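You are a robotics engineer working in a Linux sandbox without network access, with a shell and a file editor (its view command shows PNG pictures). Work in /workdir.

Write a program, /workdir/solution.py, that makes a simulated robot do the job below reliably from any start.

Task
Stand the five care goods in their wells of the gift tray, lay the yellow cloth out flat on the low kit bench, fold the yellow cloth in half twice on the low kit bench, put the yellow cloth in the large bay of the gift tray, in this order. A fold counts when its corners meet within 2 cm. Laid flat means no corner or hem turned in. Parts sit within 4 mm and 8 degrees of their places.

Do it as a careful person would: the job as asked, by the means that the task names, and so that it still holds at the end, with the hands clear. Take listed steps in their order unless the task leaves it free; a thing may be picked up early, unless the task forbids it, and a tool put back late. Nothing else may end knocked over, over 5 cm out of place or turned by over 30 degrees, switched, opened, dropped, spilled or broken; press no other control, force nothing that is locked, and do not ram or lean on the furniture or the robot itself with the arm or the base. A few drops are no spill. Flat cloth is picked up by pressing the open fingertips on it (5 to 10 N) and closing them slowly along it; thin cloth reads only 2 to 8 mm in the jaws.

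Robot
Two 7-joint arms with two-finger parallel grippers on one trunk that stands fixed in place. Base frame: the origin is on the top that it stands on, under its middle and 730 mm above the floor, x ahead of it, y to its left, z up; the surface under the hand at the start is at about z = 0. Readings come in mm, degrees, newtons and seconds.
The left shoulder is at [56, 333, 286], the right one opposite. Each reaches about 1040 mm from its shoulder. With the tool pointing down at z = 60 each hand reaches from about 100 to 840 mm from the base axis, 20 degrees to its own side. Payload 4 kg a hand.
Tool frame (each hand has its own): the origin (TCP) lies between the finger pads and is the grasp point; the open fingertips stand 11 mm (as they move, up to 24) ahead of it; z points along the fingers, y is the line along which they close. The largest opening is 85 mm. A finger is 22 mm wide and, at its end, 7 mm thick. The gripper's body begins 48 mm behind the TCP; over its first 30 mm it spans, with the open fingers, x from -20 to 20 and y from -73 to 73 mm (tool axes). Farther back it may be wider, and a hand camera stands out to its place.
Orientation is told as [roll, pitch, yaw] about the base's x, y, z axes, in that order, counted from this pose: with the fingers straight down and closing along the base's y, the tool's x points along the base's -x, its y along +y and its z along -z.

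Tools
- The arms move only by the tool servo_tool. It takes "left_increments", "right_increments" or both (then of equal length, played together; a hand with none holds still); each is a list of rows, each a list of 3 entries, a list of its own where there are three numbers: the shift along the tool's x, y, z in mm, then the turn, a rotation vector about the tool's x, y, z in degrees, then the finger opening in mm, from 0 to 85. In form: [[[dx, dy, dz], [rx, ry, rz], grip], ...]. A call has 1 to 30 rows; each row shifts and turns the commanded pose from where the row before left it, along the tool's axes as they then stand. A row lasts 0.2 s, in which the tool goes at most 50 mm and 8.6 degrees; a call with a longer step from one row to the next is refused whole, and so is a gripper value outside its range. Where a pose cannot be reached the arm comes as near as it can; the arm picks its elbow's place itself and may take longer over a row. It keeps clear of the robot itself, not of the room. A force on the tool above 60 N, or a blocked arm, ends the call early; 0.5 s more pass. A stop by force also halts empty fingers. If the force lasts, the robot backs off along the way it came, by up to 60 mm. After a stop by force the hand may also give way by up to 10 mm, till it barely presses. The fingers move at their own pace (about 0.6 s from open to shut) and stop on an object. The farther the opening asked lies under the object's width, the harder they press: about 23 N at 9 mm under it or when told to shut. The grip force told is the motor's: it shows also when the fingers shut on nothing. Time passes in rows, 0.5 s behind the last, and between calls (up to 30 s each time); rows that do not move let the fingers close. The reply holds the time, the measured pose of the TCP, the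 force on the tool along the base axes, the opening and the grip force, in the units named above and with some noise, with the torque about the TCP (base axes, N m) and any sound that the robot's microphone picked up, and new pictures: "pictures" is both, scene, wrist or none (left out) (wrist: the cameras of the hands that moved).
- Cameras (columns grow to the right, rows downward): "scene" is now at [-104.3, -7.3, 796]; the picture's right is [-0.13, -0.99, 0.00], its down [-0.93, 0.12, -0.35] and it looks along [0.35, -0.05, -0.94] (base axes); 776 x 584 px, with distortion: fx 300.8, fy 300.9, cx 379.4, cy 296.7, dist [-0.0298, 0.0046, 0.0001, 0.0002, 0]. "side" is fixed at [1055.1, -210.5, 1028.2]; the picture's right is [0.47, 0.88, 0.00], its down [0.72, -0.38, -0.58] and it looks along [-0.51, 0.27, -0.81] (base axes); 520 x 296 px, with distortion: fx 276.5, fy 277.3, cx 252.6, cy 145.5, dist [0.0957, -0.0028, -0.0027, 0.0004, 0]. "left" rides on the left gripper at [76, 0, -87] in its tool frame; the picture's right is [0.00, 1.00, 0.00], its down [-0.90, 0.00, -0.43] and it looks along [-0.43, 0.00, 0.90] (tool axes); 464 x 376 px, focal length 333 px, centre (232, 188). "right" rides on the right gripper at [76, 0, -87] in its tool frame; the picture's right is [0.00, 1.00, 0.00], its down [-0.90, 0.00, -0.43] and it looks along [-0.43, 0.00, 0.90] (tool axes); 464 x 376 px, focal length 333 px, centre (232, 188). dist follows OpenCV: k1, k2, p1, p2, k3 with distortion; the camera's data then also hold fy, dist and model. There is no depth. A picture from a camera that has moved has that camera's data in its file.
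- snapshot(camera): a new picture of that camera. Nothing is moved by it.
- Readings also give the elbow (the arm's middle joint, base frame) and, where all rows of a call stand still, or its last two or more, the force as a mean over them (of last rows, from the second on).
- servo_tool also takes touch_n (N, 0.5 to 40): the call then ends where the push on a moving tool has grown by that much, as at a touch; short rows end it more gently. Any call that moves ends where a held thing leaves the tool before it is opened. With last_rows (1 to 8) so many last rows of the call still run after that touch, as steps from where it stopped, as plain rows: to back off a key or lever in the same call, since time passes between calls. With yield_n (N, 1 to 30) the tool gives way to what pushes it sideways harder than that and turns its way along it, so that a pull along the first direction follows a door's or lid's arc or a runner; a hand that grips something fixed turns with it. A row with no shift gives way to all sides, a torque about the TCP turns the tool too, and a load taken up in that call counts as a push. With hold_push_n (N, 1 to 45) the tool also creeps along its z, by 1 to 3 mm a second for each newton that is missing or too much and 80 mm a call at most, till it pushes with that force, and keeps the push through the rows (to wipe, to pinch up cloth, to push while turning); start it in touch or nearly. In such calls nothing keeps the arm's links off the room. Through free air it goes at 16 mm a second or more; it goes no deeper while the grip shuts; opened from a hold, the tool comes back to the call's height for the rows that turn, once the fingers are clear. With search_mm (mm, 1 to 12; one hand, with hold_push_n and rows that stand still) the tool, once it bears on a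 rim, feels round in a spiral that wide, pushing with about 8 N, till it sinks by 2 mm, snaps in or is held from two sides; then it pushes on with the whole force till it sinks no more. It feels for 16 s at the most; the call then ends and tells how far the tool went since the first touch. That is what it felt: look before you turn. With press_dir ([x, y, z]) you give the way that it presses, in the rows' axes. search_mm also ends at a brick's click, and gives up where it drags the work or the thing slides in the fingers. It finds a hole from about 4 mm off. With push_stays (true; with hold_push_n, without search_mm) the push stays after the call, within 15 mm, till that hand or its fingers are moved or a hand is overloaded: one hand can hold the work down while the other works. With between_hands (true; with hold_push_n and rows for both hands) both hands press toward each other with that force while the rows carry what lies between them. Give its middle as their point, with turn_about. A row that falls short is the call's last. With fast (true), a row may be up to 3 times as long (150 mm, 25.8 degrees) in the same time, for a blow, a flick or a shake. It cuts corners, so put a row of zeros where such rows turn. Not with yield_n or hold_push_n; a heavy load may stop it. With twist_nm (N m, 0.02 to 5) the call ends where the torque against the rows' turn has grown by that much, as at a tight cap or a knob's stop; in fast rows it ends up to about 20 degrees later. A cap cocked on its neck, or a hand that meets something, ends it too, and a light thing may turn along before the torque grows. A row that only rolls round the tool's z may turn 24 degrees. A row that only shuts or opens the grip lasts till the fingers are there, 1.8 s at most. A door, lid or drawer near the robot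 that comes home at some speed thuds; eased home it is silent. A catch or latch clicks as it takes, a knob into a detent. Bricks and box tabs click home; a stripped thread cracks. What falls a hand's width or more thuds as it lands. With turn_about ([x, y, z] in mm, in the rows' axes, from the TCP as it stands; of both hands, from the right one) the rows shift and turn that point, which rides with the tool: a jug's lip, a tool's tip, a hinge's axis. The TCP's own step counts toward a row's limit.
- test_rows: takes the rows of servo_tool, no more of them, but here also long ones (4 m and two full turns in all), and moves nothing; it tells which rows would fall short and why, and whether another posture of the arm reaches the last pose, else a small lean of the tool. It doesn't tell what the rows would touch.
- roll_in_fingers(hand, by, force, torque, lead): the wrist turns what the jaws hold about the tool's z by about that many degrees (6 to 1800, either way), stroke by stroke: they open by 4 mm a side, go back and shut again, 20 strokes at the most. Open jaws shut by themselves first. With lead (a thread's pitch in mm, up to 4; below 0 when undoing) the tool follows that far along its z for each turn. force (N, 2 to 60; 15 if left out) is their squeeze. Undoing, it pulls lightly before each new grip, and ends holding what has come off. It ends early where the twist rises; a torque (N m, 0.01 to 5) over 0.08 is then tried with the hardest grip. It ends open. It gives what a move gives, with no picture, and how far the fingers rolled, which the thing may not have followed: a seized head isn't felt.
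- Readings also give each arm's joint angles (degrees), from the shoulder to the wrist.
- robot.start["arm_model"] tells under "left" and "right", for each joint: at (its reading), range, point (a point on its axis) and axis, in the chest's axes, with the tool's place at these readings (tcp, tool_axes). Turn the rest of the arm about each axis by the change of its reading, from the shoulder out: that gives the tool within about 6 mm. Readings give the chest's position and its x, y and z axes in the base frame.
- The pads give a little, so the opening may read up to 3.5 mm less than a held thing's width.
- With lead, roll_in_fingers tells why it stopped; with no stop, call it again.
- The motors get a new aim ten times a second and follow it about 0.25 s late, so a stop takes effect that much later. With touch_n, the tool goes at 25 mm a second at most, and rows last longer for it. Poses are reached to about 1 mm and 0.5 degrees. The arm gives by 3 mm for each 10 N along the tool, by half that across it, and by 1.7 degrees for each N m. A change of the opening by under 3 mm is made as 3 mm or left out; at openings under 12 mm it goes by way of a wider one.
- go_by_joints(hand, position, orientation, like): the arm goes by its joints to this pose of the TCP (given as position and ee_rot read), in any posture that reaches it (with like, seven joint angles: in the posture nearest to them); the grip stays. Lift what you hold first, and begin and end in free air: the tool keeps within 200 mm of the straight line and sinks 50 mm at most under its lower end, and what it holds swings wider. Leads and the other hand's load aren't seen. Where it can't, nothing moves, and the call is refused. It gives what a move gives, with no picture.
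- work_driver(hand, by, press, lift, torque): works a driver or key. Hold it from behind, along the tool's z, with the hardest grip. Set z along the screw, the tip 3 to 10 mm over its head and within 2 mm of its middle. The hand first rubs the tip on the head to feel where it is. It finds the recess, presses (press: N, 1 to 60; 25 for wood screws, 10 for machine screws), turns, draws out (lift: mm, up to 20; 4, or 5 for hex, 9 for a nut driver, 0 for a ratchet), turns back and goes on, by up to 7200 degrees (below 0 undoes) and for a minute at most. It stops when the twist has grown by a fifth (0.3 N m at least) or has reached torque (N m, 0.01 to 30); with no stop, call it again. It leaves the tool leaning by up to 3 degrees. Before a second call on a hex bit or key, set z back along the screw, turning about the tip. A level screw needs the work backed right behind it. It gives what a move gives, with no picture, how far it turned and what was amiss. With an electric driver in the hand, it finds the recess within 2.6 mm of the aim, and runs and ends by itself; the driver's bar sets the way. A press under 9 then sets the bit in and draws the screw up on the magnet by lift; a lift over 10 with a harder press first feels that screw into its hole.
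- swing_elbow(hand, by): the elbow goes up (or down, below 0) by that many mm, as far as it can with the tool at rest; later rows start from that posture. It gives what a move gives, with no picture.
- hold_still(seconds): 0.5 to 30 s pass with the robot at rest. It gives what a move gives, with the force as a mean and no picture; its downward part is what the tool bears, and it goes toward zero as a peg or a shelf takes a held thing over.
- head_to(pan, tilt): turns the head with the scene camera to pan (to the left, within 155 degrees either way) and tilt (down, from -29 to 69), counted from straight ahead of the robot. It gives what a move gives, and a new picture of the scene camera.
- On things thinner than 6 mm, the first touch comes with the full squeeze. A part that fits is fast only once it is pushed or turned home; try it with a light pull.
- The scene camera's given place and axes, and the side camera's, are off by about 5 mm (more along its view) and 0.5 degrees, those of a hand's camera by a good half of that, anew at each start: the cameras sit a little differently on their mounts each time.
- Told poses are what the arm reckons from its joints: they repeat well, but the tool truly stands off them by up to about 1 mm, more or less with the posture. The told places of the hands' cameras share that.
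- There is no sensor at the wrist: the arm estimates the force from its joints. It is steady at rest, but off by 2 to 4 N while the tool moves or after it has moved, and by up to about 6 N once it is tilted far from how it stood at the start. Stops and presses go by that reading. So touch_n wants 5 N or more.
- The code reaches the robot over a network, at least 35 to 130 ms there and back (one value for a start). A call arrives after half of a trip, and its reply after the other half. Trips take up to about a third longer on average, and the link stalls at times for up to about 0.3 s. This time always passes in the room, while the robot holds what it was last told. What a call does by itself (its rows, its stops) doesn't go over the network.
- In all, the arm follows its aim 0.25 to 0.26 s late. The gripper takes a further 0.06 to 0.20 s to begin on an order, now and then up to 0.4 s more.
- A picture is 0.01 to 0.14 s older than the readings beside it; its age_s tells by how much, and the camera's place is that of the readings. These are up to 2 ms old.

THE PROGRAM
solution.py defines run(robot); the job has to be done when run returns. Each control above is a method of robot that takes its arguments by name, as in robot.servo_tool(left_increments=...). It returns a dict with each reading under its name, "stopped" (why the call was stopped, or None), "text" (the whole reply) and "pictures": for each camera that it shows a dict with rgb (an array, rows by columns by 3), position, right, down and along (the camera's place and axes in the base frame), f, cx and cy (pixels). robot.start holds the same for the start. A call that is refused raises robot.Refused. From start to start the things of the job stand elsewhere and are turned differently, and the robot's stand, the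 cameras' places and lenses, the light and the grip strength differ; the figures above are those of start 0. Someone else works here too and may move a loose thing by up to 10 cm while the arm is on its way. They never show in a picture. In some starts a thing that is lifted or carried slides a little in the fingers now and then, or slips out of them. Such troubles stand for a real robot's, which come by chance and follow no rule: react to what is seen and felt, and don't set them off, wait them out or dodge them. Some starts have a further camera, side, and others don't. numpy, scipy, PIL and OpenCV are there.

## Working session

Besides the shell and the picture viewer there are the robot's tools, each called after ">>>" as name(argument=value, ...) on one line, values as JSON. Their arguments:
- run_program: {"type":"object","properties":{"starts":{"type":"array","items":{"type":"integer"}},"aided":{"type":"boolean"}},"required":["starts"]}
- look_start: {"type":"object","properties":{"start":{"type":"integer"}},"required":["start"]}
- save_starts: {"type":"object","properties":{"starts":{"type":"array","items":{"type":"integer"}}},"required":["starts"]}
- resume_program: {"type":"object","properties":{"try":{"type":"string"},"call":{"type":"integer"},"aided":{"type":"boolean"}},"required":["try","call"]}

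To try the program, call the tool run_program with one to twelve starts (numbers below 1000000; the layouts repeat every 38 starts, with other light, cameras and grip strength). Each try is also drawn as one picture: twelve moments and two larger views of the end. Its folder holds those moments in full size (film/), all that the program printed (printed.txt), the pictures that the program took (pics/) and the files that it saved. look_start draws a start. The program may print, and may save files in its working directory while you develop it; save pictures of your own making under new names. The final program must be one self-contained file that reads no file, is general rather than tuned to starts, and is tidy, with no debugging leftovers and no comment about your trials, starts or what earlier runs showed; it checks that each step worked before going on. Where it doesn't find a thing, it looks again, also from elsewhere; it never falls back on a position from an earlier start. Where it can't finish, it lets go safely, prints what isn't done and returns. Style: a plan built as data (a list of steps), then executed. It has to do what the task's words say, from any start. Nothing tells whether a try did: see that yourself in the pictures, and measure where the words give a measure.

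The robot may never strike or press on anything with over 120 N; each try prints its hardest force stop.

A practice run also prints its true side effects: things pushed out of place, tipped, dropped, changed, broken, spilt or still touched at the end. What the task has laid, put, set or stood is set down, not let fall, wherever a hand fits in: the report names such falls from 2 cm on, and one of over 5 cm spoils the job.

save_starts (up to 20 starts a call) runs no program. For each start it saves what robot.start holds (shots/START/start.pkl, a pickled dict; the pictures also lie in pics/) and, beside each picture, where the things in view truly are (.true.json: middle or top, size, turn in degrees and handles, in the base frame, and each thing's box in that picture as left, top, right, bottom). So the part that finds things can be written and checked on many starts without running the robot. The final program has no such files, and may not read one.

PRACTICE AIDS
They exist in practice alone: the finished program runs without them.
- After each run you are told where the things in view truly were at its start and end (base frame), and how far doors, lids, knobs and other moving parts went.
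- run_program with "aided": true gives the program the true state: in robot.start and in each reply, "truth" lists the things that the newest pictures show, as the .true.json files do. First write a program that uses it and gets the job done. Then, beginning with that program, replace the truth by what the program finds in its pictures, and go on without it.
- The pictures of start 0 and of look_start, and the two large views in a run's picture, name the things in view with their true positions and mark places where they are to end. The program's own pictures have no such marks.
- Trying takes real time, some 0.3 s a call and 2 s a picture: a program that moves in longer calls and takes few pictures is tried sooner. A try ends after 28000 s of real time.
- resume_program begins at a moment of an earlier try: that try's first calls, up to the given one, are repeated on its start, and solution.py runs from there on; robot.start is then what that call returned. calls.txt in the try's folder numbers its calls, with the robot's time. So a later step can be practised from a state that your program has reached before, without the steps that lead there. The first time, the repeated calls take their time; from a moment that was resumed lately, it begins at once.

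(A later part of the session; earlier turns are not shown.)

View /tmp/a.png

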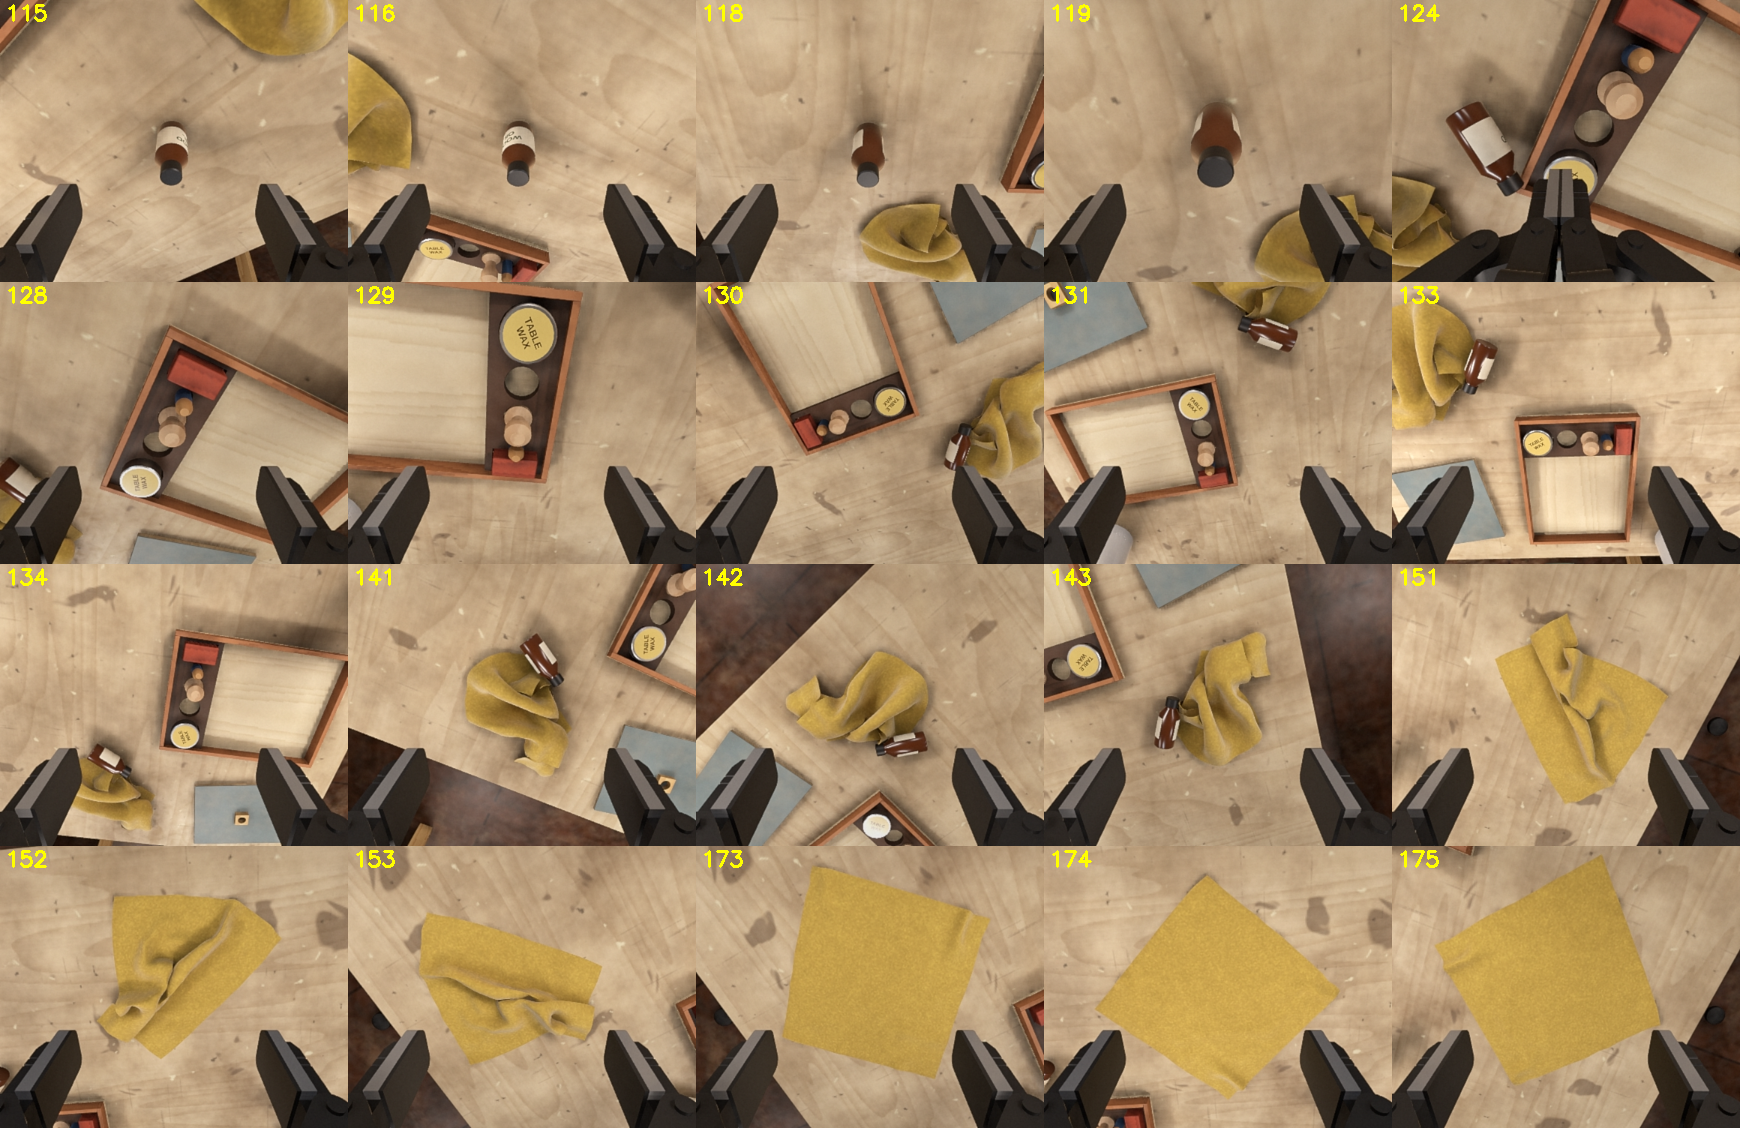

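```bash
cd /workdir; cat dev/cloth.py
```

```text
# ---------------------------------------------------------------- handling the cloth

# xy is where the fingers meet. If anchored, the finger that lies toward `across` stays where it was set down.
Pinch = namedtuple('Pinch', 'xy across width anchored')
# length is what hangs under the fingers; gap is what the hands are drawn apart to, turning in line with each other.
# grip is how the cloth is taken: 'pinch' for the top layer, 'gather' for two layers, 'nip' for a raised edge.
Hold = namedtuple('Hold', 'pinches forward length gap lean splay grip tilt', defaults=(None, 0, 0, 'pinch', 0))
# Where cloth is laid: its middle, the height there, the headings it may be drawn along, how far it is dragged, what it is lifted over.
Spot = namedtuple('Spot', 'centre floor angles drags over lean', defaults=(0, None, (150, 100, 60), 0, 0))
Stance = namedtuple('Stance', 'centre angle gap z lean twist', defaults=(0,))
Plan = namedtuple('Plan', 'carry pinches pick lift lay')
SIGN = {'left': 1, 'right': -1}
SKIM = 4.5
BOTH_HANDS = np.array([395.0, -45.0, 0.0])


def leaning(toward, angle):
    """The turn that moves the hand's body toward a direction."""
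    return turn(angle * at(left_of(toward), 0))


def hem_pinch(tip, side, width, inset):
    along = tip.sides[side]
    return Pinch(tip.point + (width + 9) * along + inset * (1, -1)[side] * left_of(along), heading(along), width, True)


def blend(a, b, count):
    return [Stance(*(u + (v - u) * (k + 1) / count for u, v in zip(a, b))) for k in range(count)]


class Carry:
    """One or two hands that hold the cloth, as a pair; a stance's angle is the heading from the right to the left one."""

    def __init__(self, yaws, twists, forward, splay):
        self.hands, self.yaws, self.twists, self.forward, self.splay = list(yaws), yaws, twists, forward, splay

    def pose(self, hand, stance):
        out = SIGN[hand] * way(stance.angle)
        yaw = stance.angle + self.yaws[hand] + (stance.twist - 1) * self.twists[hand]
        R = leaning(way(stance.angle + self.forward), stance.lean) @ leaning(out, self.splay) @ rpy(0, 0, yaw)
        return at(stance.centre + out * stance.gap / 2, stance.z) - tip_length(0) * R[:, 2], R

    def paths(self, stances):
        return {hand: [self.pose(hand, stance) for stance in stances] for hand in self.hands}


class Handler:
    """Looks at the cloth, draws it along the bench, picks it up and lays it down."""

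    def __init__(self, arms, bench):
        self.arms, self.bench = arms, bench
        self.where, self.centre, self.misses = None, None, 0

    def choose_place(self):
        """Picks the free part of the bench that both hands reach."""
        self.where, self.bench.heap = self.bench.heap and self.bench.heap.p[:2], None
        grid = Chart(BOTH_HANDS[:2], 120, 0, 5).points.reshape(-1, 3)
        self.centre = grid[(np.minimum(self.room(grid), 230) - 0.6 * np.linalg.norm(grid - BOTH_HANDS, axis=1)).argmax(), :2]
        return self.room(at(self.centre, 0)[None])[0] > SIDE / 4

    def room(self, points):
        """How far points on the bench lie from its edges, the things on it and the robot's own feet."""
        feet = [np.linalg.norm(points[:, :2] - foot[:2], axis=1) - 110 for foot in (*self.arms.shoulder.values(), np.zeros(2))]
        return np.min([self.bench.top.inset(points), *feet] + [solid.distance(points) for solid in self.bench.solids()], 0)

    def ground(self, xy):
        """The height of what lies under a place."""
        levels = np.arange(0, 100, 1.0)
        filled = np.min([solid.distance(np.array([at(xy, z) for z in levels])) for solid in self.bench.solids()], 0) < 0.5
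        return levels[filled].max(initial=0)

    def park(self, hand):
        arms = self.arms
        p, home = arms.pose(hand)[0], (arms.shoulder[hand] + [280, SIGN[hand] * 240, -60], rpy(0, 0, 180 + 30 * SIGN[hand]))
        if np.linalg.norm(p - home[0]) > 20:
            arms.go({hand: [(at(p, max(p[2], 135)),), (*home, 85)]})
        if np.linalg.norm(arms.pose(hand)[0] - home[0]) > 40:
            log('PARK by joints')
            arms.go_by_joints(hand, *home)
        arms.straighten(hand)

    def clear_hands(self):
        """Opens the fingers, low down if they hold something, and takes both hands out of the way."""
        arms = self.arms
        for hand in HANDS:
            p = arms.pose(hand)[0]
            if arms.grip[hand] == 0 and self.holding([hand]):
                arms.go({hand: [(at(p, 12),)]}, step=5, touch_n=6)
                arms.go({hand: [(None, None, min(arms.width(hand) + 20, 85)), (None,)]})
        for hand in HANDS:
            self.park(hand)
        return all(arms.pose(hand)[0][2] > 120 for hand in HANDS)

    def glance(self, pan):
        """Where the head camera sees the cloth, or None."""
        self.arms.now = self.arms.robot.head_to(pan=pan, tilt=62)
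        self.bench.note_heap([View(self.arms.now['pictures']['scene'])], self.bench.top.p, 720)
        heap, self.bench.heap = self.bench.heap, None
        return heap and heap.p[:2]

    def see(self, distance=420, floor=0):
        """Finds the cloth and takes its outline."""
        self.park('right')
        for pan in (0, 0, 25, -25, 50):
            where = self.glance(pan) if self.where is None else self.where
            if where is None:
                continue
            log('  SEE', where)
            sheet = Sheet(self.bench.look(at(where, floor), distance, 15, (-115, 0, 115)), where, floor)
            keep(self.arms, self.bench, sheet, where)
            self.where = sheet.middle if sheet.share > 0.04 else None
            if self.where is not None and np.linalg.norm(sheet.middle - where) < (90 if sheet.whole else 30):
                log('SHEET', int(100 * sheet.share), sheet.middle, oc(self.arms))
                return sheet
        return None

    def route(self, carry, pick, angle, hold, spot, drag):
        """The stances that lift the cloth till it hangs, and those that then lay it down by drawing it forward."""
        forward, length = way(angle + carry.forward), hold.length
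        start = spot.centre - forward * (length / 2 + drag + 15 * bool(hold.gap))
        gap = hold.gap or pick.gap * (1.005 if hold.grip == 'gather' else 1.015)
        low = pick._replace(z=45 if hold.gap else min(length + 25, 280), lean=pick.lean * (hold.grip != 'nip'))
        profile = ((0, length + 35, 0), (5, length + 10, 0), (0.6 * drag + 15, length - 24, 0.1),
                   (length + drag - 40, 30, 0.8), (length + drag, 6 + 0.25 * hold.lean, 1))
        lay = [Stance(start + s * forward, angle, gap, spot.floor + z, spot.lean + (hold.lean - spot.lean) * share) for s, z, share in profile]
        high = lay[0]._replace(centre=start if spot.over or not gap else spot.centre, gap=gap - 15 * bool(hold.gap), z=length + 35 + spot.over)
        lift = blend(low, high, 2 + int(abs(angle - pick.angle) / 20) + 2 * bool(spot.over))
        if spot.over:
            lift = [stance._replace(z=min(2 * stance.z - low.z, high.z)) for stance in lift]
        return [low] + lift, lay

    def margin(self, carry, stances, hold, spot):
        """How much room the arms and the laid cloth have on a route; below 0 it can't be taken."""
        arms, paths, worst = self.arms, carry.paths(stances), 30
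        for hand, poses in paths.items():
            rolls = np.unwrap([arms.posture(hand, *pose).roll for pose in poses], period=360)
            worst = min(worst, 162 - np.abs(rolls).max(), *(arms.ease(hand, *pose, passing=True) for pose in poses))
            if worst < 0:
                return worst
            worst = min(worst, 20 + clearance(hand_balls(16 if hold.grip == 'nip' else 40, 0), poses, self.bench.solids()).min() * 5)
        if len(paths) == 2:
            worst = min(worst, *(3 * arms.apart(*poses) for poses in zip(paths['left'], paths['right'])))
        end, forward = stances[-1], way(stances[-1].angle + carry.forward)
        cloth = [at(end.centre - back * forward + side * (end.gap / 2 + 30) * way(end.angle), 0)
                 for back in np.linspace(-20, hold.length + 30, 5) for side in (-1, 0, 1)]
        if spot.floor:
            return min(worst, *(np.linalg.norm(stance.centre - arms.shoulder['left'][:2]) / 2 - 57 for stance in stances))
        return min(worst, self.room(np.array(cloth)).min() / 2 + 3)

    def plan(self, hold, spot):
        """Chooses the hands, how they are turned and which way the cloth is laid: (worth, Plan or None)."""
        best, pair = (0, None), len(hold.pinches) == 2
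        orders = [dict(zip(order, hold.pinches)) for order in itertools.permutations(HANDS, len(hold.pinches))]
        for pinches in orders:
            places = np.array([pinches[hand].xy for hand in HANDS if hand in pinches])
            angle = 90 + wrap(heading(places[0] - places[-1]) - 90) if pair else hold.forward
            if pair and abs(angle - 90) > 115:
                continue
            pick = Stance(places.mean(0), angle, np.linalg.norm(places[0] - places[-1]), self.ground(places[0]) + 0.2 * hold.tilt, hold.tilt, 1)
            twists = {h: wrap(p.across - angle - 180 * (h == 'left')) * bool(hold.gap) for h, p in pinches.items()}
            forwards = (90, -90) if hold.forward is None else (math.copysign(90, wrap(hold.forward - angle)) * pair,)
            for forward, *flips in itertools.product(forwards, *[(90, -90)] * len(pinches)):
                carry = Carry({h: p.across + flip - angle for (h, p), flip in zip(pinches.items(), flips)}, twists, forward, hold.splay)
                if any(self.arms.ease(hand, *carry.pose(hand, pick)) < 0 for hand in pinches):
                    continue
                ends = [a - forward + k for a in spot.angles or range(0, 360, 15) for k in (-360, 0, 360)]
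                ends = [end for end in ends if (abs(end - 90) <= 90 if pair else abs(end - angle) < 270)]
                for end, drag in itertools.product(sorted(ends, key=lambda end: abs(end - angle)), spot.drags):
                    bias = (1 if 'left' in pinches else 0.5) / (1 + abs(end - angle) / 200) * drag
                    if 10 * bias > best[0]:
                        lift, lay = self.route(carry, pick, end, hold, spot, drag)
                        worth = bias * min(self.margin(carry, [pick] + lift + lay, hold, spot), 10)
                        best = (worth, Plan(carry, pinches, pick, lift, lay)) if worth > best[0] else best
        log('  plan', best[0], best[1] and [list(best[1][1]), round(best[1][2].angle), round(best[1][4][0].angle), best[1][0].forward, round(np.linalg.norm(best[1][4][0].centre-best[1][4][-1].centre)-hold.length)])
        return best

    def touch(self, hands):
        self.arms.go({h: [(at(self.arms.pose(h)[0], 10),)] for h in hands}, step=4, touch_n=6)

    def slide_fingers(self, widths, anchors, force):
        """Slides the pressing fingertips to new openings; an anchor is the side of the finger that keeps its place."""
        rows = {}
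        for hand, width in widths.items():
            before = self.arms.grip[hand]
            steps = [before] + [before + (width - before) * share for share in (0, 0.3, 0.6, 1, 1)]
            rows[hand] = [[[0, anchors[hand] * (a - b) / 2, tip_length(a) - tip_length(b)], [0, 0, 0], b] for a, b in zip(steps, steps[1:])]
        self.arms.play(rows, hold_push_n=force)

    def take(self, plan, anchors, hold, top):
        """Takes hold of the cloth, coming down from the height top, and lifts it a little; true if the grip is sound."""
        arms, (carry, pinches, pick) = self.arms, plan[:3]

        def over(hand, z):
            p, R = carry.pose(hand, pick)
            return p - z * R[:, 2] - anchors[hand] * pinches[hand].width / 2 * R[:, 1] * [1, 1, -1], R, pinches[hand].width
        for hand in HANDS:
            if hand not in pinches:
                self.park(hand)
                continue
            p, R, width = over(hand, top + 65)
            here = arms.pose(hand)[0]
            aside = at(-way(pick.angle) * max(0, 220 - pick.gap), 0) * (hand == 'right' and len(pinches) == 2)
            arms.go({hand: [(at(here, max(here[2], 135)),), (p + aside, R, width), (p,)]})
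        for z in (top + 4, top):
            arms.go({h: [over(h, z), (None,)] for h in pinches}, step=25)
        if hold.grip == 'gather':
            loose, closed = pinches
            self.gather(closed, 15, 2)
            arms.go({closed: [carry.pose(closed, pick._replace(z=SKIM + 15, gap=pick.gap - 2))]}, step=10)
            self.gather(loose, 28, 6)
            if not 2.3 < arms.width(loose) < 5.8:
                return False
        else:
            self.touch(pinches)
            self.nip(plan) if hold.grip == 'nip' else self.slide_fingers(dict.fromkeys(pinches, 0), anchors, 8)
        arms.go(carry.paths([pick._replace(z=pick.z + 45)]), step=15)
        return self.holding(pinches, 2.2 - 0.3 * self.misses if hold.grip == 'nip' else 0.5)

    def gather(self, hand, part, over):
        """Pushes two layers up into a tent, then shuts on it without pressing, so that the lower one isn't held back."""
        arms = self.arms
        self.touch([hand])
        self.slide_fingers({hand: part}, {hand: 0}, 9)
        arms.go({hand: [(None,)]})
        grazing = raised(arms.pose(hand), over)
        for by in (4, 0):
            arms.go({hand: [raised(grazing, by)]})
        arms.go({hand: [(None,)] * 3 + [(None, None, w) for w in np.linspace(part, 0, 2 + part // 7)] + [(None,)] * 4})

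    def nip(self, plan):
        """Shuts leaning fingers on a raised edge; the lower one skims the bench, the upper one comes straight down."""
        arms, hand = self.arms, plan.carry.hands[0]
        arms.go({hand: [raised(arms.pose(hand), 2.5)]})
        (p, R), width = arms.pose(hand), arms.grip[hand]
        step = R[:, 1] * [1, 1, -1] * np.sign(R[2, 1])
        arms.go({hand: [(p + step * (width - max(w, 4)) / 2 - UP, R, w) for w in np.linspace(width, 0, 7)] + [(None,)]})

    def holding(self, hands, thickness=0.5):
        return all(self.arms.width(hand) > thickness for hand in hands)

    def let_go(self, plan, anchors, pressing, lifted=True, pulls=None):
        """Opens the fingers, either smoothing the pinched ridge out or just over the cloth, and draws the hands back."""
        arms, hands = self.arms, plan.carry.hands
        if pressing:
            if not lifted:
                arms.go(plan.carry.paths([plan.pick._replace(z=plan.pick.z + SKIM)]), step=10)
            self.touch(hands)
            self.slide_fingers({h: plan.pinches[h].width + 4 for h in hands}, anchors, 6)
            if pulls:
                arms.go({h: [(None,), (arms.pose(h)[0] + pulls[h],)] for h in hands}, step=5, hold_push_n=6)
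        else:
            arms.go({h: [(None,) if lifted else raised(plan.carry.pose(h, plan.pick), 4), (None, None, 26), (None,)] for h in hands}, step=15)
        end = plan.lay[-1] if lifted else plan.pick
        arms.go({h: [backed(arms.pose(h), 20), (at(arms.pose(h)[0], 100), plan.carry.pose(h, end._replace(lean=end.lean / 3))[1])] for h in hands}, step=25)
< truncated lines 257-395 >
...e = None
        self.setbacks, self.chance = -1, np.random.default_rng(1)

    def lift_and_lay(self, hold, top, over=0):
        """Hangs the cloth from a hold and lays it in the middle of the bench; false if no arm can."""
        spot = Spot(self.centre, drags=(60,), over=over)
        plan = self.plan(hold, spot)[1]
        if plan:
            self.relay(hold, spot, plan, top)
        return bool(plan)

    def hang(self, a, b):
        """Hangs the cloth from two pinches at its edge and draws that taut, so that what is tucked in drops out."""
        gap = max(SIDE - 2 * a.width - 7, np.linalg.norm(a.xy - b.xy))
        return self.lift_and_lay(Hold((a, b), heading(-left_of(b.xy - a.xy)), SIDE - 25, gap), 22)

    def peel(self, xy, outward):
        """Hangs the cloth from one place of its top layer."""
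        tilt = np.interp(np.linalg.norm(xy - self.arms.shoulder['left'][:2]), (150, 250), (20, 0))
        away = heading(xy - self.arms.shoulder['left'][:2]) if tilt else heading(outward)
        return self.lift_and_lay(Hold((Pinch(xy, away + 90, 36, False),), away, 1.25 * SIDE, tilt=tilt), 40, 15)

    def draw_out(self, sheet, tip):
        return self.tow(tip, self.tow_path(sheet, tip.inner(27)))

    def iron(self, sheet, corner):
        """Holds the cloth down with one hand and strokes a corner out with the other."""
        out, reach = unit(corner - sheet.middle), min(2 * sheet.blunt(corner) + 25, 110)
        return any(self.wipe([(corner - reach * out, out, reach - 7), (corner - (reach + far) * out, -out, 0)], held=True) for far in (170, 220, 270))

    def square(self, sheet, allowed):
        """Pulls the shorter diagonal of a skewed cloth out; false if it needs none or can't be reached."""
        (a, b), (c, d) = sorted((sheet.corners[::2], sheet.corners[1::2]), key=lambda ends: math.dist(*ends))
        out, lack = unit(b - a), math.sqrt(2) * SIDE - math.dist(a, b)
        log('  lack', lack)
        if self.skew is None:
            self.skew = out * (math.dist(c, d) - math.dist(a, b))
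        return lack > allowed and self.wipe([(b - 30 * out, out, lack / 2 + 2), (a + 30 * out, -out, lack / 2 + 2)], 22)

    def moves(self, sheet, stalled, tows):
        """What may open the cloth further: (merit, place, action)."""
        doubled = sheet.share < 0.6 and (stalled or self.loose is not None)
        grasp = ((38, 8), (36, 5), (42, 11))[stalled % 3] if doubled else ((44, 13), (50, 15), (48, 14))[stalled % 3]
        cloth, count = sheet.chart.points[sheet.mask > 0][:, :2], len(sheet.ring)
        pairs = list(itertools.permutations(sheet.tips, 2))
        pairs += [(tip, sheet.partner(tip, sign * far))[::sign] for tip in sheet.tips for sign in (1, -1) for far in (205, 235)]
        for a, b in pairs:
            chord = b.point - a.point
            between = [tip for tip in sheet.tips if 0 < (tip.index - a.index) % count < (b.index - a.index) % count]
            chance = ((0.13 + a.worth ** 2) * (0.13 + b.worth ** 2) * np.prod([1 - tip.worth for tip in between])
                      * np.interp(np.mean((cloth - a.point) @ left_of(chord) < 0), (0.1, 0.45), (1, 0.1))
                      * np.interp(np.linalg.norm(chord), (150, 170, SIDE + 10, SIDE + 30), (0, 1, 1, 0.15)))
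            pinches = hem_pinch(a, 0, *grasp), hem_pinch(b, 1, *grasp)
            astray = max(sheet.outside(pinch.xy + k * pinch.width / 2 * way(pinch.across)) for pinch in pinches for k in (-1, 1))
            chance *= np.interp(astray, (-2, 6), (1, 0))
            if chance > 0.008:
                log('   pair', a.point, b.point, round(100 * chance))
                yield 1.6 * chance, (a.point + b.point) / 2, functools.partial(self.hang, *pinches)
        for tip in sheet.tips:
            merit = 0.01 + (0.04 + 0.6 * tip.worth) * (tows and sheet.share < 0.55)
            yield merit, tip.point, functools.partial(self.draw_out, sheet, tip)
            merit = (0.012 + 0.01 * tip.worth) * (100 if stalled % 6 == 5 and sheet.share < 0.85 else 1)
            yield merit, tip.point, functools.partial(self.peel, tip.inner(24), -sum(tip.sides))
        yield 0.001, sheet.middle, functools.partial(self.peel, sheet.middle, sheet.middle)

    def open_further(self, sheet, stalled, tows, tried):
        """Makes the most promising move that is in reach; places just tried count less, the folded cloth's open side more."""
        moves = []
        for merit, place, action in self.moves(sheet, stalled, tows):
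            merit *= 0.3 ** sum(np.linalg.norm(place - old) < 25 for old in tried[-3:])
            merit *= self.chance.uniform(1, 1 + 0.5 * (stalled > 1))
            moves.append((merit if self.loose is None else merit * 10 ** (unit(place - sheet.middle) @ self.loose), place, action))
        self.skew = self.loose = None
        for merit, place, action in sorted(moves, key=lambda move: -move[0]):
            log('  try', action.func.__name__, round(100 * merit))
            if action():
                tried.append(place)
                return

    def curl(self, sheet, corner):
        """How high a corner's tip stands, with a closer look where the pictures don't tell."""
        out = unit(corner - sheet.middle)
        height = tip_height(sheet.views, corner, out)
        if height is None:
            height = tip_height(sheet.views + self.bench.look(at(corner, 0), 300, 22, (-115, 0, 115)), corner, out)
        log('  curl', corner, height)
        return height or 0

    def mend(self, sheet, history):
        """Strokes out a corner that is turned up, or turns the cloth over for one that stays tucked under."""
        corner = max(sheet.corners, key=lambda corner: sheet.blunt(corner) + 0.8 * sheet.flaw(corner))
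        if sheet.blunt(corner) > 14 and self.curl(sheet, corner) < 10:
            history.append('tucked')
            if 'tucked' not in history[-4:-1] or sheet.blunt(corner) > 36:
                return False
            log('  try turn_over')
            history.clear()
            return self.turn_over(sheet, corner)
        history.append('stroked')
        log('  try iron', history)
        return history[-3:] != ['stroked'] * 3 and self.iron(sheet, corner)

    def lay_flat(self):
        self.setbacks += 1
        best, stalled, stretches, tried, history = 0, 0, 0, [], []
        self.skew = None
        for count in range(12):
            sheet = self.sheet = self.see()
            if not sheet:
                return False
            best, stalled = (sheet.share, 0) if sheet.share > best + 0.02 else (max(sheet.share, best - 0.03), stalled + 1)
            flaw, misfit = max(map(sheet.flaw, sheet.corners)), sheet.misfit(SIDE - 8, SIDE - 8)
            log(' misfit', np.array(misfit), np.array(list(map(sheet.flaw, sheet.corners))), stalled)
            spread = sheet.share > 0.885
            if spread and misfit[0] < 16 + stalled and max(misfit[1:]) < 14 and flaw < 15 + 2 * stalled:
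                if self.square(sheet, 9 + 6 * stretches):
                    stretches += 1
                    continue
                spread = self.first_folds(sheet) and self.bench.top.inset(np.pad(sheet.corners, ((0, 0), (0, 1)))).min() > 0
                if spread and flaw < 11 + 1.5 * stalled and misfit[1] < 8 + min(stalled + history.count('stroked'), 4):
                    return True
            if not (spread and self.mend(sheet, history)):
                self.open_further(sheet, stalled, count < 2 and not self.setbacks, tried)
                history.append('hung')
                stretches = 0
        return False

    def halvings(self, sheet, offset=0):
        """The four holds on or ahead of a middle line of the flat cloth; the part that lies forward ends underneath."""
        middles = middles_of(sheet.corners)
        for a, b in zip(middles, np.roll(middles, 2, 0)):
            line = unit(b - a)
            pinches = tuple(Pinch(p + offset * left_of(line), heading(line) + 90, 40, False) for p in (a + 14 * line, b - 14 * line))
            yield Hold(pinches, heading(line) + 90, SIDE / 2 - 10 + abs(offset), lean=25)

    def turn_over(self, sheet, corner):
        """Lays the cloth down doubled, with most of it upside down, so that the next hang brings a corner's underside up."""
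        spot = Spot(self.centre)
        options = [(*self.plan(hold, spot), hold) for hold in self.halvings(sheet, -SIDE / 4) if (corner - sheet.middle) @ way(hold.forward) < 0]
        _, plan, hold = max(options, key=lambda option: option[0])
        if plan:
            self.relay(hold, spot, plan)
            self.skew, self.loose = None, -way(plan.lay[0].angle + plan.carry.forward)
        return bool(plan)

    def first_folds(self, sheet):
        """The ways of making the first fold that the arms can follow: (hold, spot, plan)."""
        spot = Spot(self.centre, angles=(75, 108))
        options = [(hold, spot, self.plan(hold, spot)[1]) for hold in self.halvings(sheet)]
        return [option for option in options if option[2]]

    def folded(self, length, floor=0):
        """Looks at the cloth; true if its layers lie on each other as a rectangle of this length and half its side."""
        self.sheet = self.see(200 + length / 2, floor)
        if self.sheet: log(' misfit', np.array(self.sheet.misfit(length, SIDE / 2)), np.array(list(map(self.sheet.flaw, self.sheet.corners))))
        allowed = (15, 20, 17) if length == SIDE else (14.5, 16, 13)
        return bool(self.sheet) and all(np.less(self.sheet.misfit(length, SIDE / 2), np.add(allowed, self.setbacks)))

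    def fold_once(self):
        """Folds so that the smoothest quarter ends on top, and one that is creased, drawn in or curled up inside."""
        sheet = self.sheet
        ways = np.array([unit(corner - sheet.middle) for corner in sheet.corners])
        creases = np.array([sheet.creases(corner) for corner in sheet.corners])
        curls = np.clip([self.curl(sheet, corner) - 10 for corner in sheet.corners], 0, 8)
        inside = 1.3 * creases - 3.6 * np.roll(creases, 2) + 0.34 * np.abs(ways @ self.skew) + curls
        hold, spot, plan = max(self.first_folds(sheet), key=lambda fold: inside[(ways @ way(fold[0].forward - 45)).argmax()])
        log('  under', creases * 10, curls, np.abs(ways @ self.skew), inside, sheet.corners, hold.forward - 45)
        self.crease = way(plan.lay[0].angle + plan.carry.forward)
        self.loose = -self.crease
        self.relay(hold, spot, plan)
        return self.folded(SIDE)

    def fold_again(self):
        """Takes the halved cloth across its middle, with the hands back to back, and lays it down doubled."""
        for inset, width in self.GATHERS:
            corners, middles = self.sheet.corners, middles_of(self.sheet.corners)
            k = (middles @ self.crease).argmin()
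            loose, crease, line = middles[k], middles[k - 2], unit(middles[k - 2] - middles[k])
            # Layers that have slid along each other lengthen the loose edge; the pinch follows the upper one.
            slid = np.clip(0.4 * (np.linalg.norm(corners[k] - corners[k - 1]) - SIDE + 3), 0, 2)
            across = heading(line) + 90
            pinches = (Pinch(loose + inset * line - slid * way(across), across, width, False),
                       Pinch(crease - 7 * line, across, 46, False))
            hold, spot = Hold(pinches, None, SIDE / 2 - 14, lean=25, splay=3, grip='gather'), Spot(self.centre)
            plan = self.plan(hold, spot)[1]
            if not plan:
                break
            if self.relay(hold, spot, plan, 24):
                self.spine = way(plan.lay[0].angle + plan.carry.forward)
                self.loose = unit(-self.spine - np.sign(line @ way(plan.pick.angle)) * way(plan.lay[0].angle))
                return self.folded(SIDE / 2) and self.ease_pleat()
            if (inset, width) == self.GATHERS[-1]:
                break
            sheet = self.see(350)
            if not sheet or sheet.share < 0.4:
                break
            self.wipe([(sheet.middle + 115 * out, out, 3 + max(0, 0.49 - sheet.share) * SIDE) for out in (left_of(line), -left_of(line))], 22)
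            if not self.folded(SIDE):
                break
            log('STEP fold_again retry'); log('STEP fold_once True')
        return False

    def corner(self, toward):
        return self.sheet.corners[(self.sheet.corners @ toward).argmax()]

    def move_packet(self, spot):
        """Takes the folded cloth by the middle of its raised spine, lets it hang and lays it down."""
        for depth in (17, 22, 26):
            corners = Sheet(self.sheet.views, self.sheet.middle, 11).corners
            middles = middles_of(corners)
            k = (middles @ self.spine).argmax()
            inward = left_of(unit(corners[k] - corners[k - 1]))
            pinch = Pinch(middles[k] + depth * inward, heading(inward), depth + 13, True)
            hold = Hold((pinch,), heading(-inward), SIDE / 2 - 12, lean=25, grip='nip', tilt=12)
            plan = self.plan(hold, spot)[1]
            if not plan:
                break
            if self.relay(hold, spot, plan, 10):
                turned = plan.lay[0].angle + plan.carry.forward - heading(self.spine)
                self.spine, self.loose = (way(heading(side) + turned) for side in (self.spine, self.loose))
                return True
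            if not self.folded(SIDE / 2):
                break
        return False

    def ease_pleat(self):
        """A bulge at the open end of the spine is a pleat that draws the lowest corner in; hanging lets it drop out."""
        if self.sheet.flaw(self.corner(self.loose + math.sqrt(2) * self.spine)) < 17.5:
            return True
        log('  PLEAT')
        self.move_packet(Spot(self.centre, angles=[heading(self.spine)]))
        return self.folded(SIDE / 2)

    def pack(self):
        """Draws the folded cloth over the tray's rim into the bay."""
        self.bench.note_wells()
        p, R = self.bench.tray
        return self.move_packet(Spot((p + R @ [-6, 35, 0])[:2], Tray.FLOOR, [heading(R[:, 0])], (62,), 80, 38)) and self.in_bay()

    def in_bay(self):
        """Pats the packet's loose corner down and checks that it lies folded within the bay, with no pleat under it."""
        neat = self.folded(SIDE / 2, Tray.FLOOR)
        if self.sheet and self.sheet.share < 0.28:
            out = unit(self.corner(self.loose) - self.sheet.middle)
            if self.wipe([(self.corner(self.loose) - 14 * out, out, 0)], floor=Tray.FLOOR + 3):
                neat = self.folded(SIDE / 2, Tray.FLOOR)
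        if not neat:
            return False
        sheet, (p, R) = self.sheet, self.bench.tray
        bulge = np.percentile(sheet.height[sheet.toward(self.corner(self.loose), 38)], 90)
        log('  bulge', bulge)
        return bulge < 10.3 + self.setbacks and np.abs((sheet.corners - p[:2]) @ R[:2, :2] - [0, 35]).max() < 102
```

```bash
cd /workdir; cat > /tmp/mont.py <<'E'
import cv2, glob, numpy as np, os, sys, json
d,lo,hi,stride,out=sys.argv[1],int(sys.argv[2]),int(sys.argv[3]),int(sys.argv[4]),sys.argv[5]
fs=sorted(glob.glob(d+'/pics/*_left.png'),key=lambda f:int(os.path.basename(f).split('_')[0]))
sel=[f for f in fs if lo<=int(os.path.basename(f).split('_')[0])<=hi][::stride]
print(len(sel), [os.path.basename(f).split('_')[0] for f in fs][-5:])
ims=[]
for f in sel[:42]:
    im=cv2.imread(f); im=cv2.resize(im,(278,226)); cv2.putText(im,os.path.basename(f).split('_')[0],(5,20),0,0.7,(0,0,255),2); ims.append(im)
while len(ims)%7: ims.append(np.zeros_like(ims[0]))
cv2.imwrite(out,np.vstack([np.hstack(ims[i:i+7]) for i in range(0,len(ims),7)]))
E
python3 /tmp/mont.py runs/043_start1012 110 2000 3 /tmp/b.png
```

```text
39 ['762', '763', '781', '782', '783']
```

View /tmp/b.png

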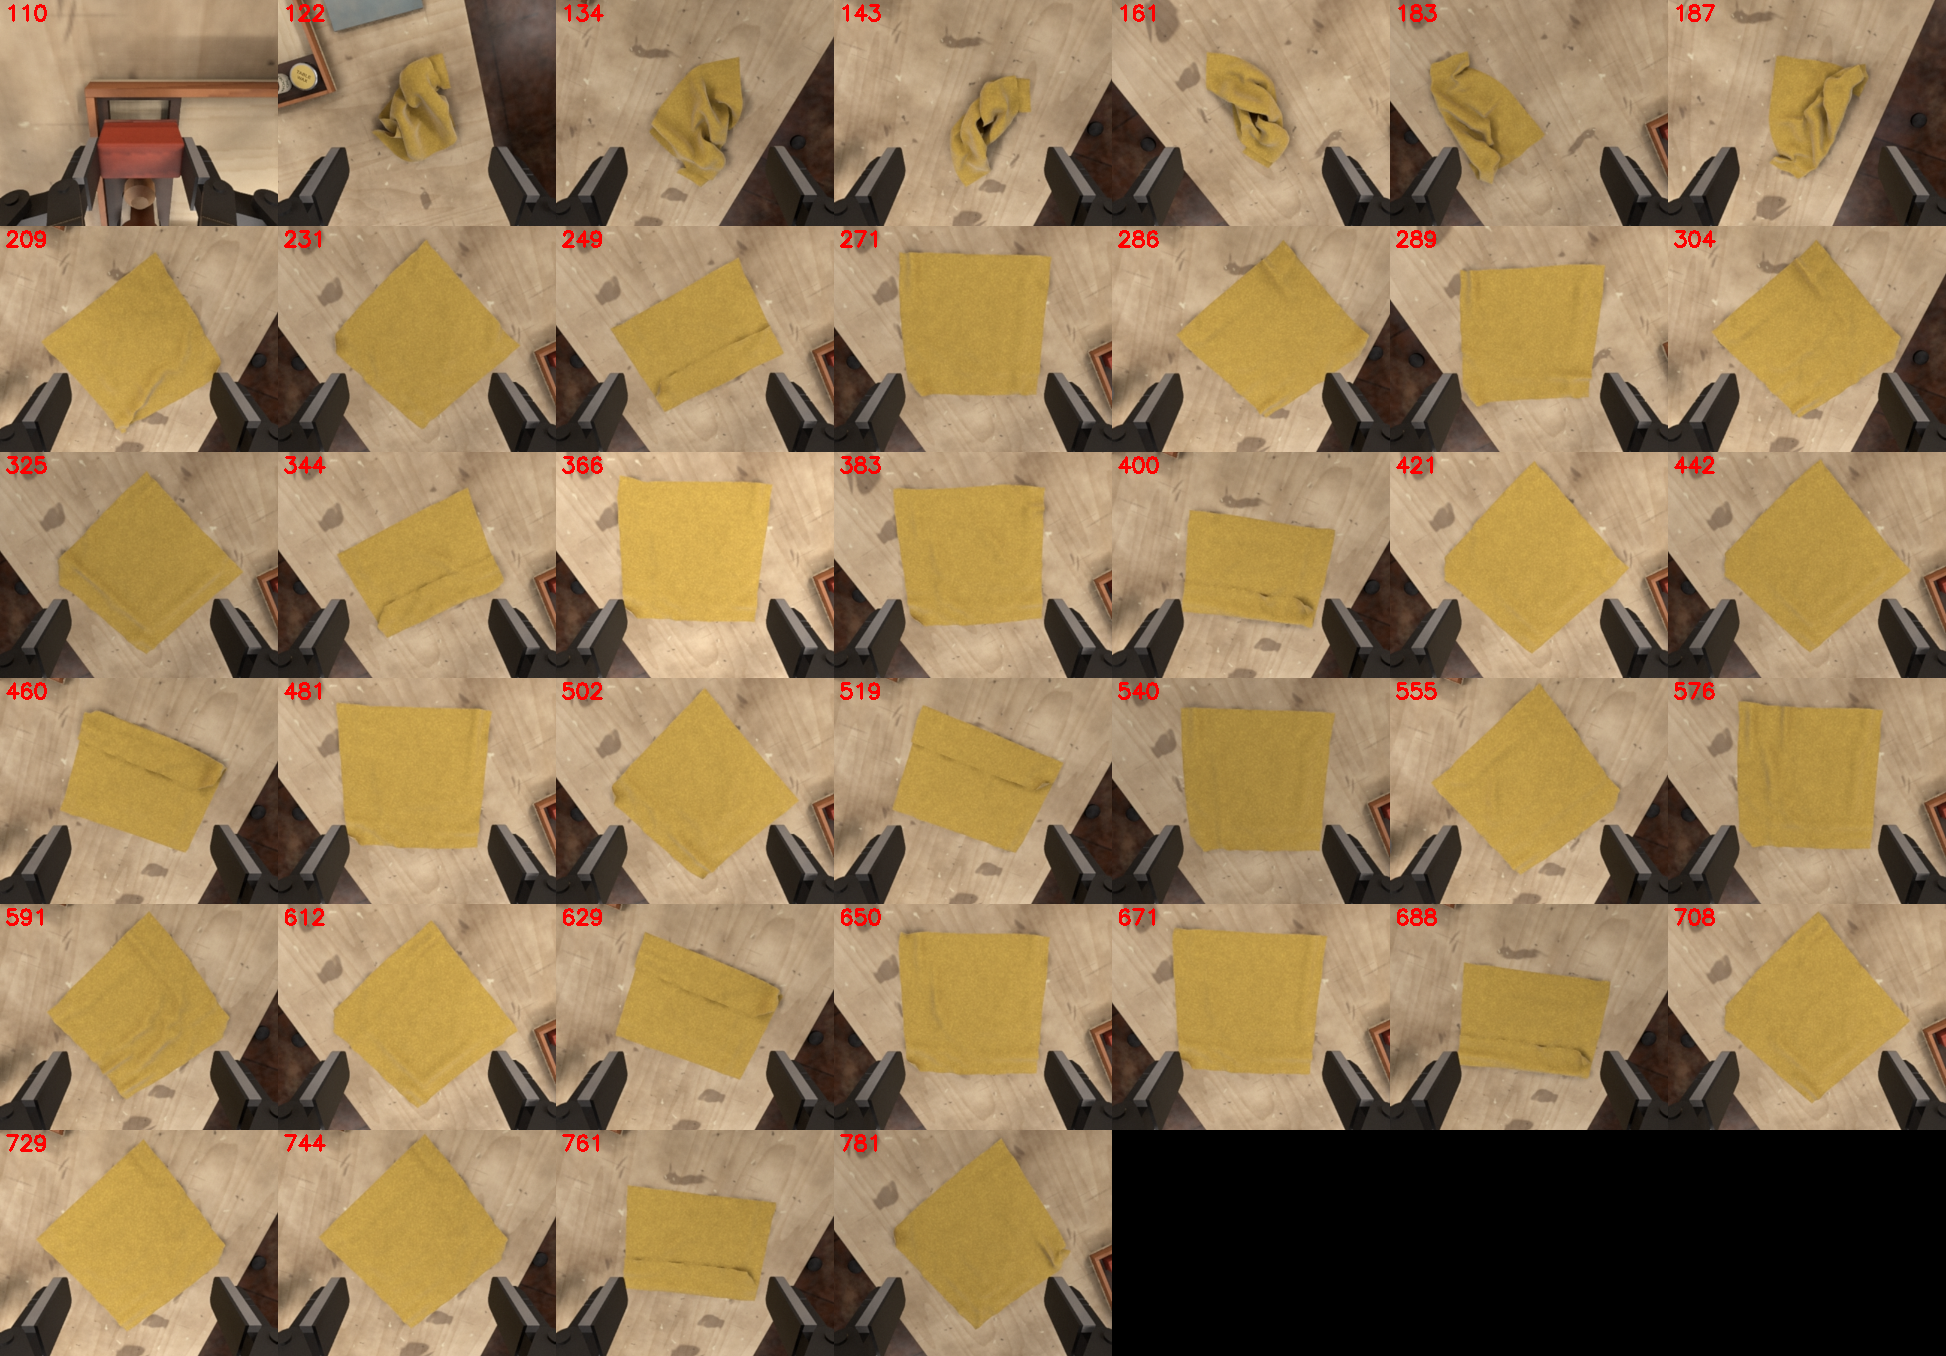

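```bash
cd /workdir; sed -n 255,400p dev/cloth.py
```

```text
        end = plan.lay[-1] if lifted else plan.pick
        arms.go({h: [backed(arms.pose(h), 20), (at(arms.pose(h)[0], 100), plan.carry.pose(h, end._replace(lean=end.lean / 3))[1])] for h in hands}, step=25)
        if len(hands) == 2:
            (p, _), (q, _) = map(arms.pose, HANDS)
            arms.go({'right': [(q + unit(q - p) * max(0, 230 - np.linalg.norm(q - p)),)]})

    def relay(self, hold, spot, plan, top=14):
        """Picks the cloth up, lets it hang and lays it down; true if it stayed in the fingers."""
        arms, (carry, pinches, pick, lift, lay) = self.arms, plan
        anchors = {h: p.anchored * np.sign(carry.pose(h, pick)[1][:2, 1] @ way(p.across)) for h, p in pinches.items()}
        log(' HOLD', 1, [np.round(p.xy).tolist() for p in hold.pinches]); log('  plan', list(pinches), round(pick.angle), round(lay[0].angle), carry.forward)
        if not self.take(plan, anchors, hold, top):
            show(arms, '  MISSED', pinches)
            self.misses += 1
            self.let_go(plan, anchors, hold.grip != 'nip', False)
            return False
        self.misses = 0
        arms.go(carry.paths(lift), step=25)
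        if hold.gap and self.holding(pinches):
            arms.go(carry.paths([lift[-1]._replace(gap=hold.gap)]), step=2.5, touch_n=7)
            lay = [stance._replace(gap=np.linalg.norm(arms.pose('left')[0] - arms.pose('right')[0])) for stance in lay]
            # The corners dangle under the outer fingers; landing inward sweeps them out.
            lay[-1:] = [lay[-1]._replace(z=21)] * 2 + [lay[-1]._replace(z=z, gap=lay[-1].gap - slack) for z, slack in ((16, 4), (11, 12), (5, 20))]
        show(arms, '  up', pinches)
        for _ in range(3):
            if not arms.go(carry.paths(lay[:1] * 3 + lay[1:]), step=25):
                break
        show(arms, '  laid', pinches)
        held = self.holding(pinches)
        pulls = {h: at(28 * way(lay[0].angle + carry.forward) + 10 * SIGN[h] * way(lay[0].angle), 0) for h in pinches if hold.gap}
        self.let_go(plan, anchors, not hold.lean and not spot.floor, pulls=pulls)
        self.where = spot.centre
        return held

    def tow_path(self, sheet, xy):
        """A curve along which a point of the cloth draws the rest after it to the free middle of the bench."""
        t = np.linspace(0, 1, 13)[:, None, None]
        vias = Chart((xy + self.centre) / 2, 320, 0, 40).points[..., :2].reshape(-1, 2)
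        ends = self.centre + 165 * circle(18)
        paths = (1 - t) ** 2 * xy + 2 * t * (1 - t) * np.repeat(vias, len(ends), 0) + t ** 2 * np.tile(ends, (len(vias), 1))
        trail = [np.tile(sheet.middle, (paths.shape[1], 1))]
        for points in paths[1:]:
            lag = np.linalg.norm(points - trail[-1], axis=1, keepdims=True)
            trail.append(points + (trail[-1] - points) * np.minimum(1, max(150, np.linalg.norm(xy - sheet.middle)) / lag))
        lead = paths - trail
        lags, angles = np.linalg.norm(lead, axis=-1), np.degrees(np.unwrap(np.arctan2(lead[..., 1], lead[..., 0]), axis=0))
        hand, cloth = (self.room(np.pad(np.reshape(p, (-1, 2)), ((0, 0), (0, 1)))).reshape(lags.shape) for p in (paths, trail))
        length = np.linalg.norm(np.diff(paths, axis=0), axis=-1).sum(0)
        worth = (np.minimum(cloth, 190).mean(0) - 0.7 * np.linalg.norm(trail[-1] - self.centre, axis=1) - 0.15 * np.abs(length - 620)
                 - 400 * np.maximum(0.85 - lags.min(0) / lags[0], 0) - 5 * np.maximum(70 - hand[2:].min(0), 0))
        for k in np.argsort(-worth)[:400:4]:
            yield paths[:, k], angles[:, k]

    def tow(self, tip, paths):
        """Presses on a corner and draws it along the first of the paths that an arm can follow."""
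        arms, outward = self.arms, heading(-sum(tip.sides))
        for (points, angles), hand, flip in itertools.product(paths, HANDS, (0, 180)):
            yaws = outward + flip + angles - angles[0] + np.linspace(0, 1, len(angles)) * wrap(angles[0] - outward)
            poses = [(at(xy, 25), rpy(0, 0, yaw)) for xy, yaw in zip(points, yaws)]
            if (min(arms.ease(hand, *pose) for pose in poses) > 1
                    and clearance(hand_balls(22, 22), poses, self.bench.solids()).min() > 0
                    and np.abs(np.diff([arms.posture(hand, *pose).roll for pose in poses])).max() < 180):
                break
        else:
            return False
        log(' HOLD', 1, np.round(points[::3]).tolist()); log('  plan tow', hand, angles[[0, -1]])
        self.park(HANDS[hand == 'left'])
        here = arms.pose(hand)[0]
        arms.go({hand: [(at(here, max(here[2], 135)),), (at(points[0], 110), poses[0][1], 22), (at(points[0], 42),), (None,)]})
        self.touch([hand])
        arms.go({hand: [(at(p, arms.pose(hand)[0][2]), R) for p, R in poses[:1] + poses]}, step=16, angle=6, hold_push_n=7)
        show(arms, '  towed', [hand])
        arms.go({hand: [raised(arms.pose(hand), 15), raised(arms.pose(hand), 90)]}, step=25)
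        self.where = points[-1] - 150 * way(angles[-1])
        return True

    def strokes(self, lines, width, floor=0):
        """For lines (start, way, length), the hands to draw along them and their poses at both ends; None if out of reach."""
        arms, options = self.arms, []

        def stroke(hand, line, flip):
            start, along, length = line
            away = start - arms.shoulder[hand][:2]
            lean = np.interp(np.linalg.norm(away), (150, 280), (28, 0))
            R = leaning(unit(away), lean) @ rpy(0, 0, heading(away) + 2 * flip if lean else heading(along) + flip + 90)
            return [(at(start + far * along, floor + 14 + 0.1 * lean) - tip_length(width) * R[:, 2], R) for far in (0, length)]
        for hands, *flips in itertools.product(itertools.permutations(HANDS, len(lines)), *[range(0, 360, 90)] * len(lines)):
            strokes = dict(zip(hands, map(stroke, hands, lines, flips)))
            room = min(clearance(hand_balls(width, width), [raised(pose, -9) for pose in poses], self.bench.solids()).min() for poses in strokes.values())
            apart = arms.apart(*(strokes[h][0] for h in HANDS)) / 2 if len(hands) == 2 else 99
            ease = min(*(arms.ease(h, *pose) for h in hands for pose in strokes[h]), apart, 10 * room)
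            options.append((min(ease, 10 - 3 * bool(flips[0] % 180)) + ease / 100, strokes))
        ease, strokes = max(options, key=lambda option: option[0])
        log(' HOLD', 1, np.round([l[0] for l in lines]).tolist()); log('  plan wipe', ease)
        return strokes if ease > 1 else None

    def wipe(self, lines, width=0, floor=0, held=False):
        """Presses and draws the hands along their lines; if held, the second holds the cloth fast and the first only grazes it."""
        arms, strokes = self.arms, self.strokes(lines, width, floor)
        if not strokes:
            return False
        for hand in sorted(HANDS, key=strokes.__contains__):
            if hand not in strokes:
                self.park(hand)
                continue
            here, (p, R) = arms.pose(hand)[0], strokes[hand][0]
            arms.go({hand: [(at(here, max(here[2], 135)),), (at(p, 135), R, width), (p + 12 * UP,)]})
        arms.go({h: poses[:1] for h, poses in strokes.items()}, step=12)
        shifts = {h: poses[1][0] - poses[0][0] for h, poses in strokes.items()}
        if held:
            hand, holder = strokes
            self.press(holder, 18, push_stays=True)
            self.press(hand, 6)
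            p = arms.pose(hand)[0] + 4 * UP
            arms.go({hand: [(p,), (None,), (p + shifts[hand],)]}, step=4)
            show(arms, '  grazed', strokes)
            arms.go({hand: [(None,)] * 18}, hold_push_n=7)
        else:
            self.touch(strokes)
            arms.go({h: [(None,), (None,), (arms.pose(h)[0] + shifts[h],)] + [(None,)] * 15 * bool(floor) for h in strokes}, step=3, hold_push_n=7)
        show(arms, '  wiped', strokes)
        arms.go({h: [raised(arms.pose(h), 9), (None, None, 22), raised(arms.pose(h), 20), raised(arms.pose(h), 110)] for h in strokes}, step=25)
        return True

    def press(self, hand, force, **options):
        self.touch([hand])
        self.arms.go({hand: [(None,)] * 5}, hold_push_n=force, **options)


def middles_of(corners):
    return (corners + np.roll(corners, 1, 0)) / 2


class Folder(Handler):
    """Lays the cloth flat, folds it and puts it in the tray."""
    # How far inside the loose edge and how wide the tries at the second fold pinch.
    GATHERS = ((17.5, 46), (17.5, 44), (15.5, 44))

    def __init__(self, arms, bench):
        super().__init__(arms, bench)
        self.sheet = self.skew = self.crease = self.spine = self.loose = None
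        self.setbacks, self.chance = -1, np.random.default_rng(1)

    def lift_and_lay(self, hold, top, over=0):
        """Hangs the cloth from a hold and lays it in the middle of the bench; false if no arm can."""
        spot = Spot(self.centre, drags=(60,), over=over)
```

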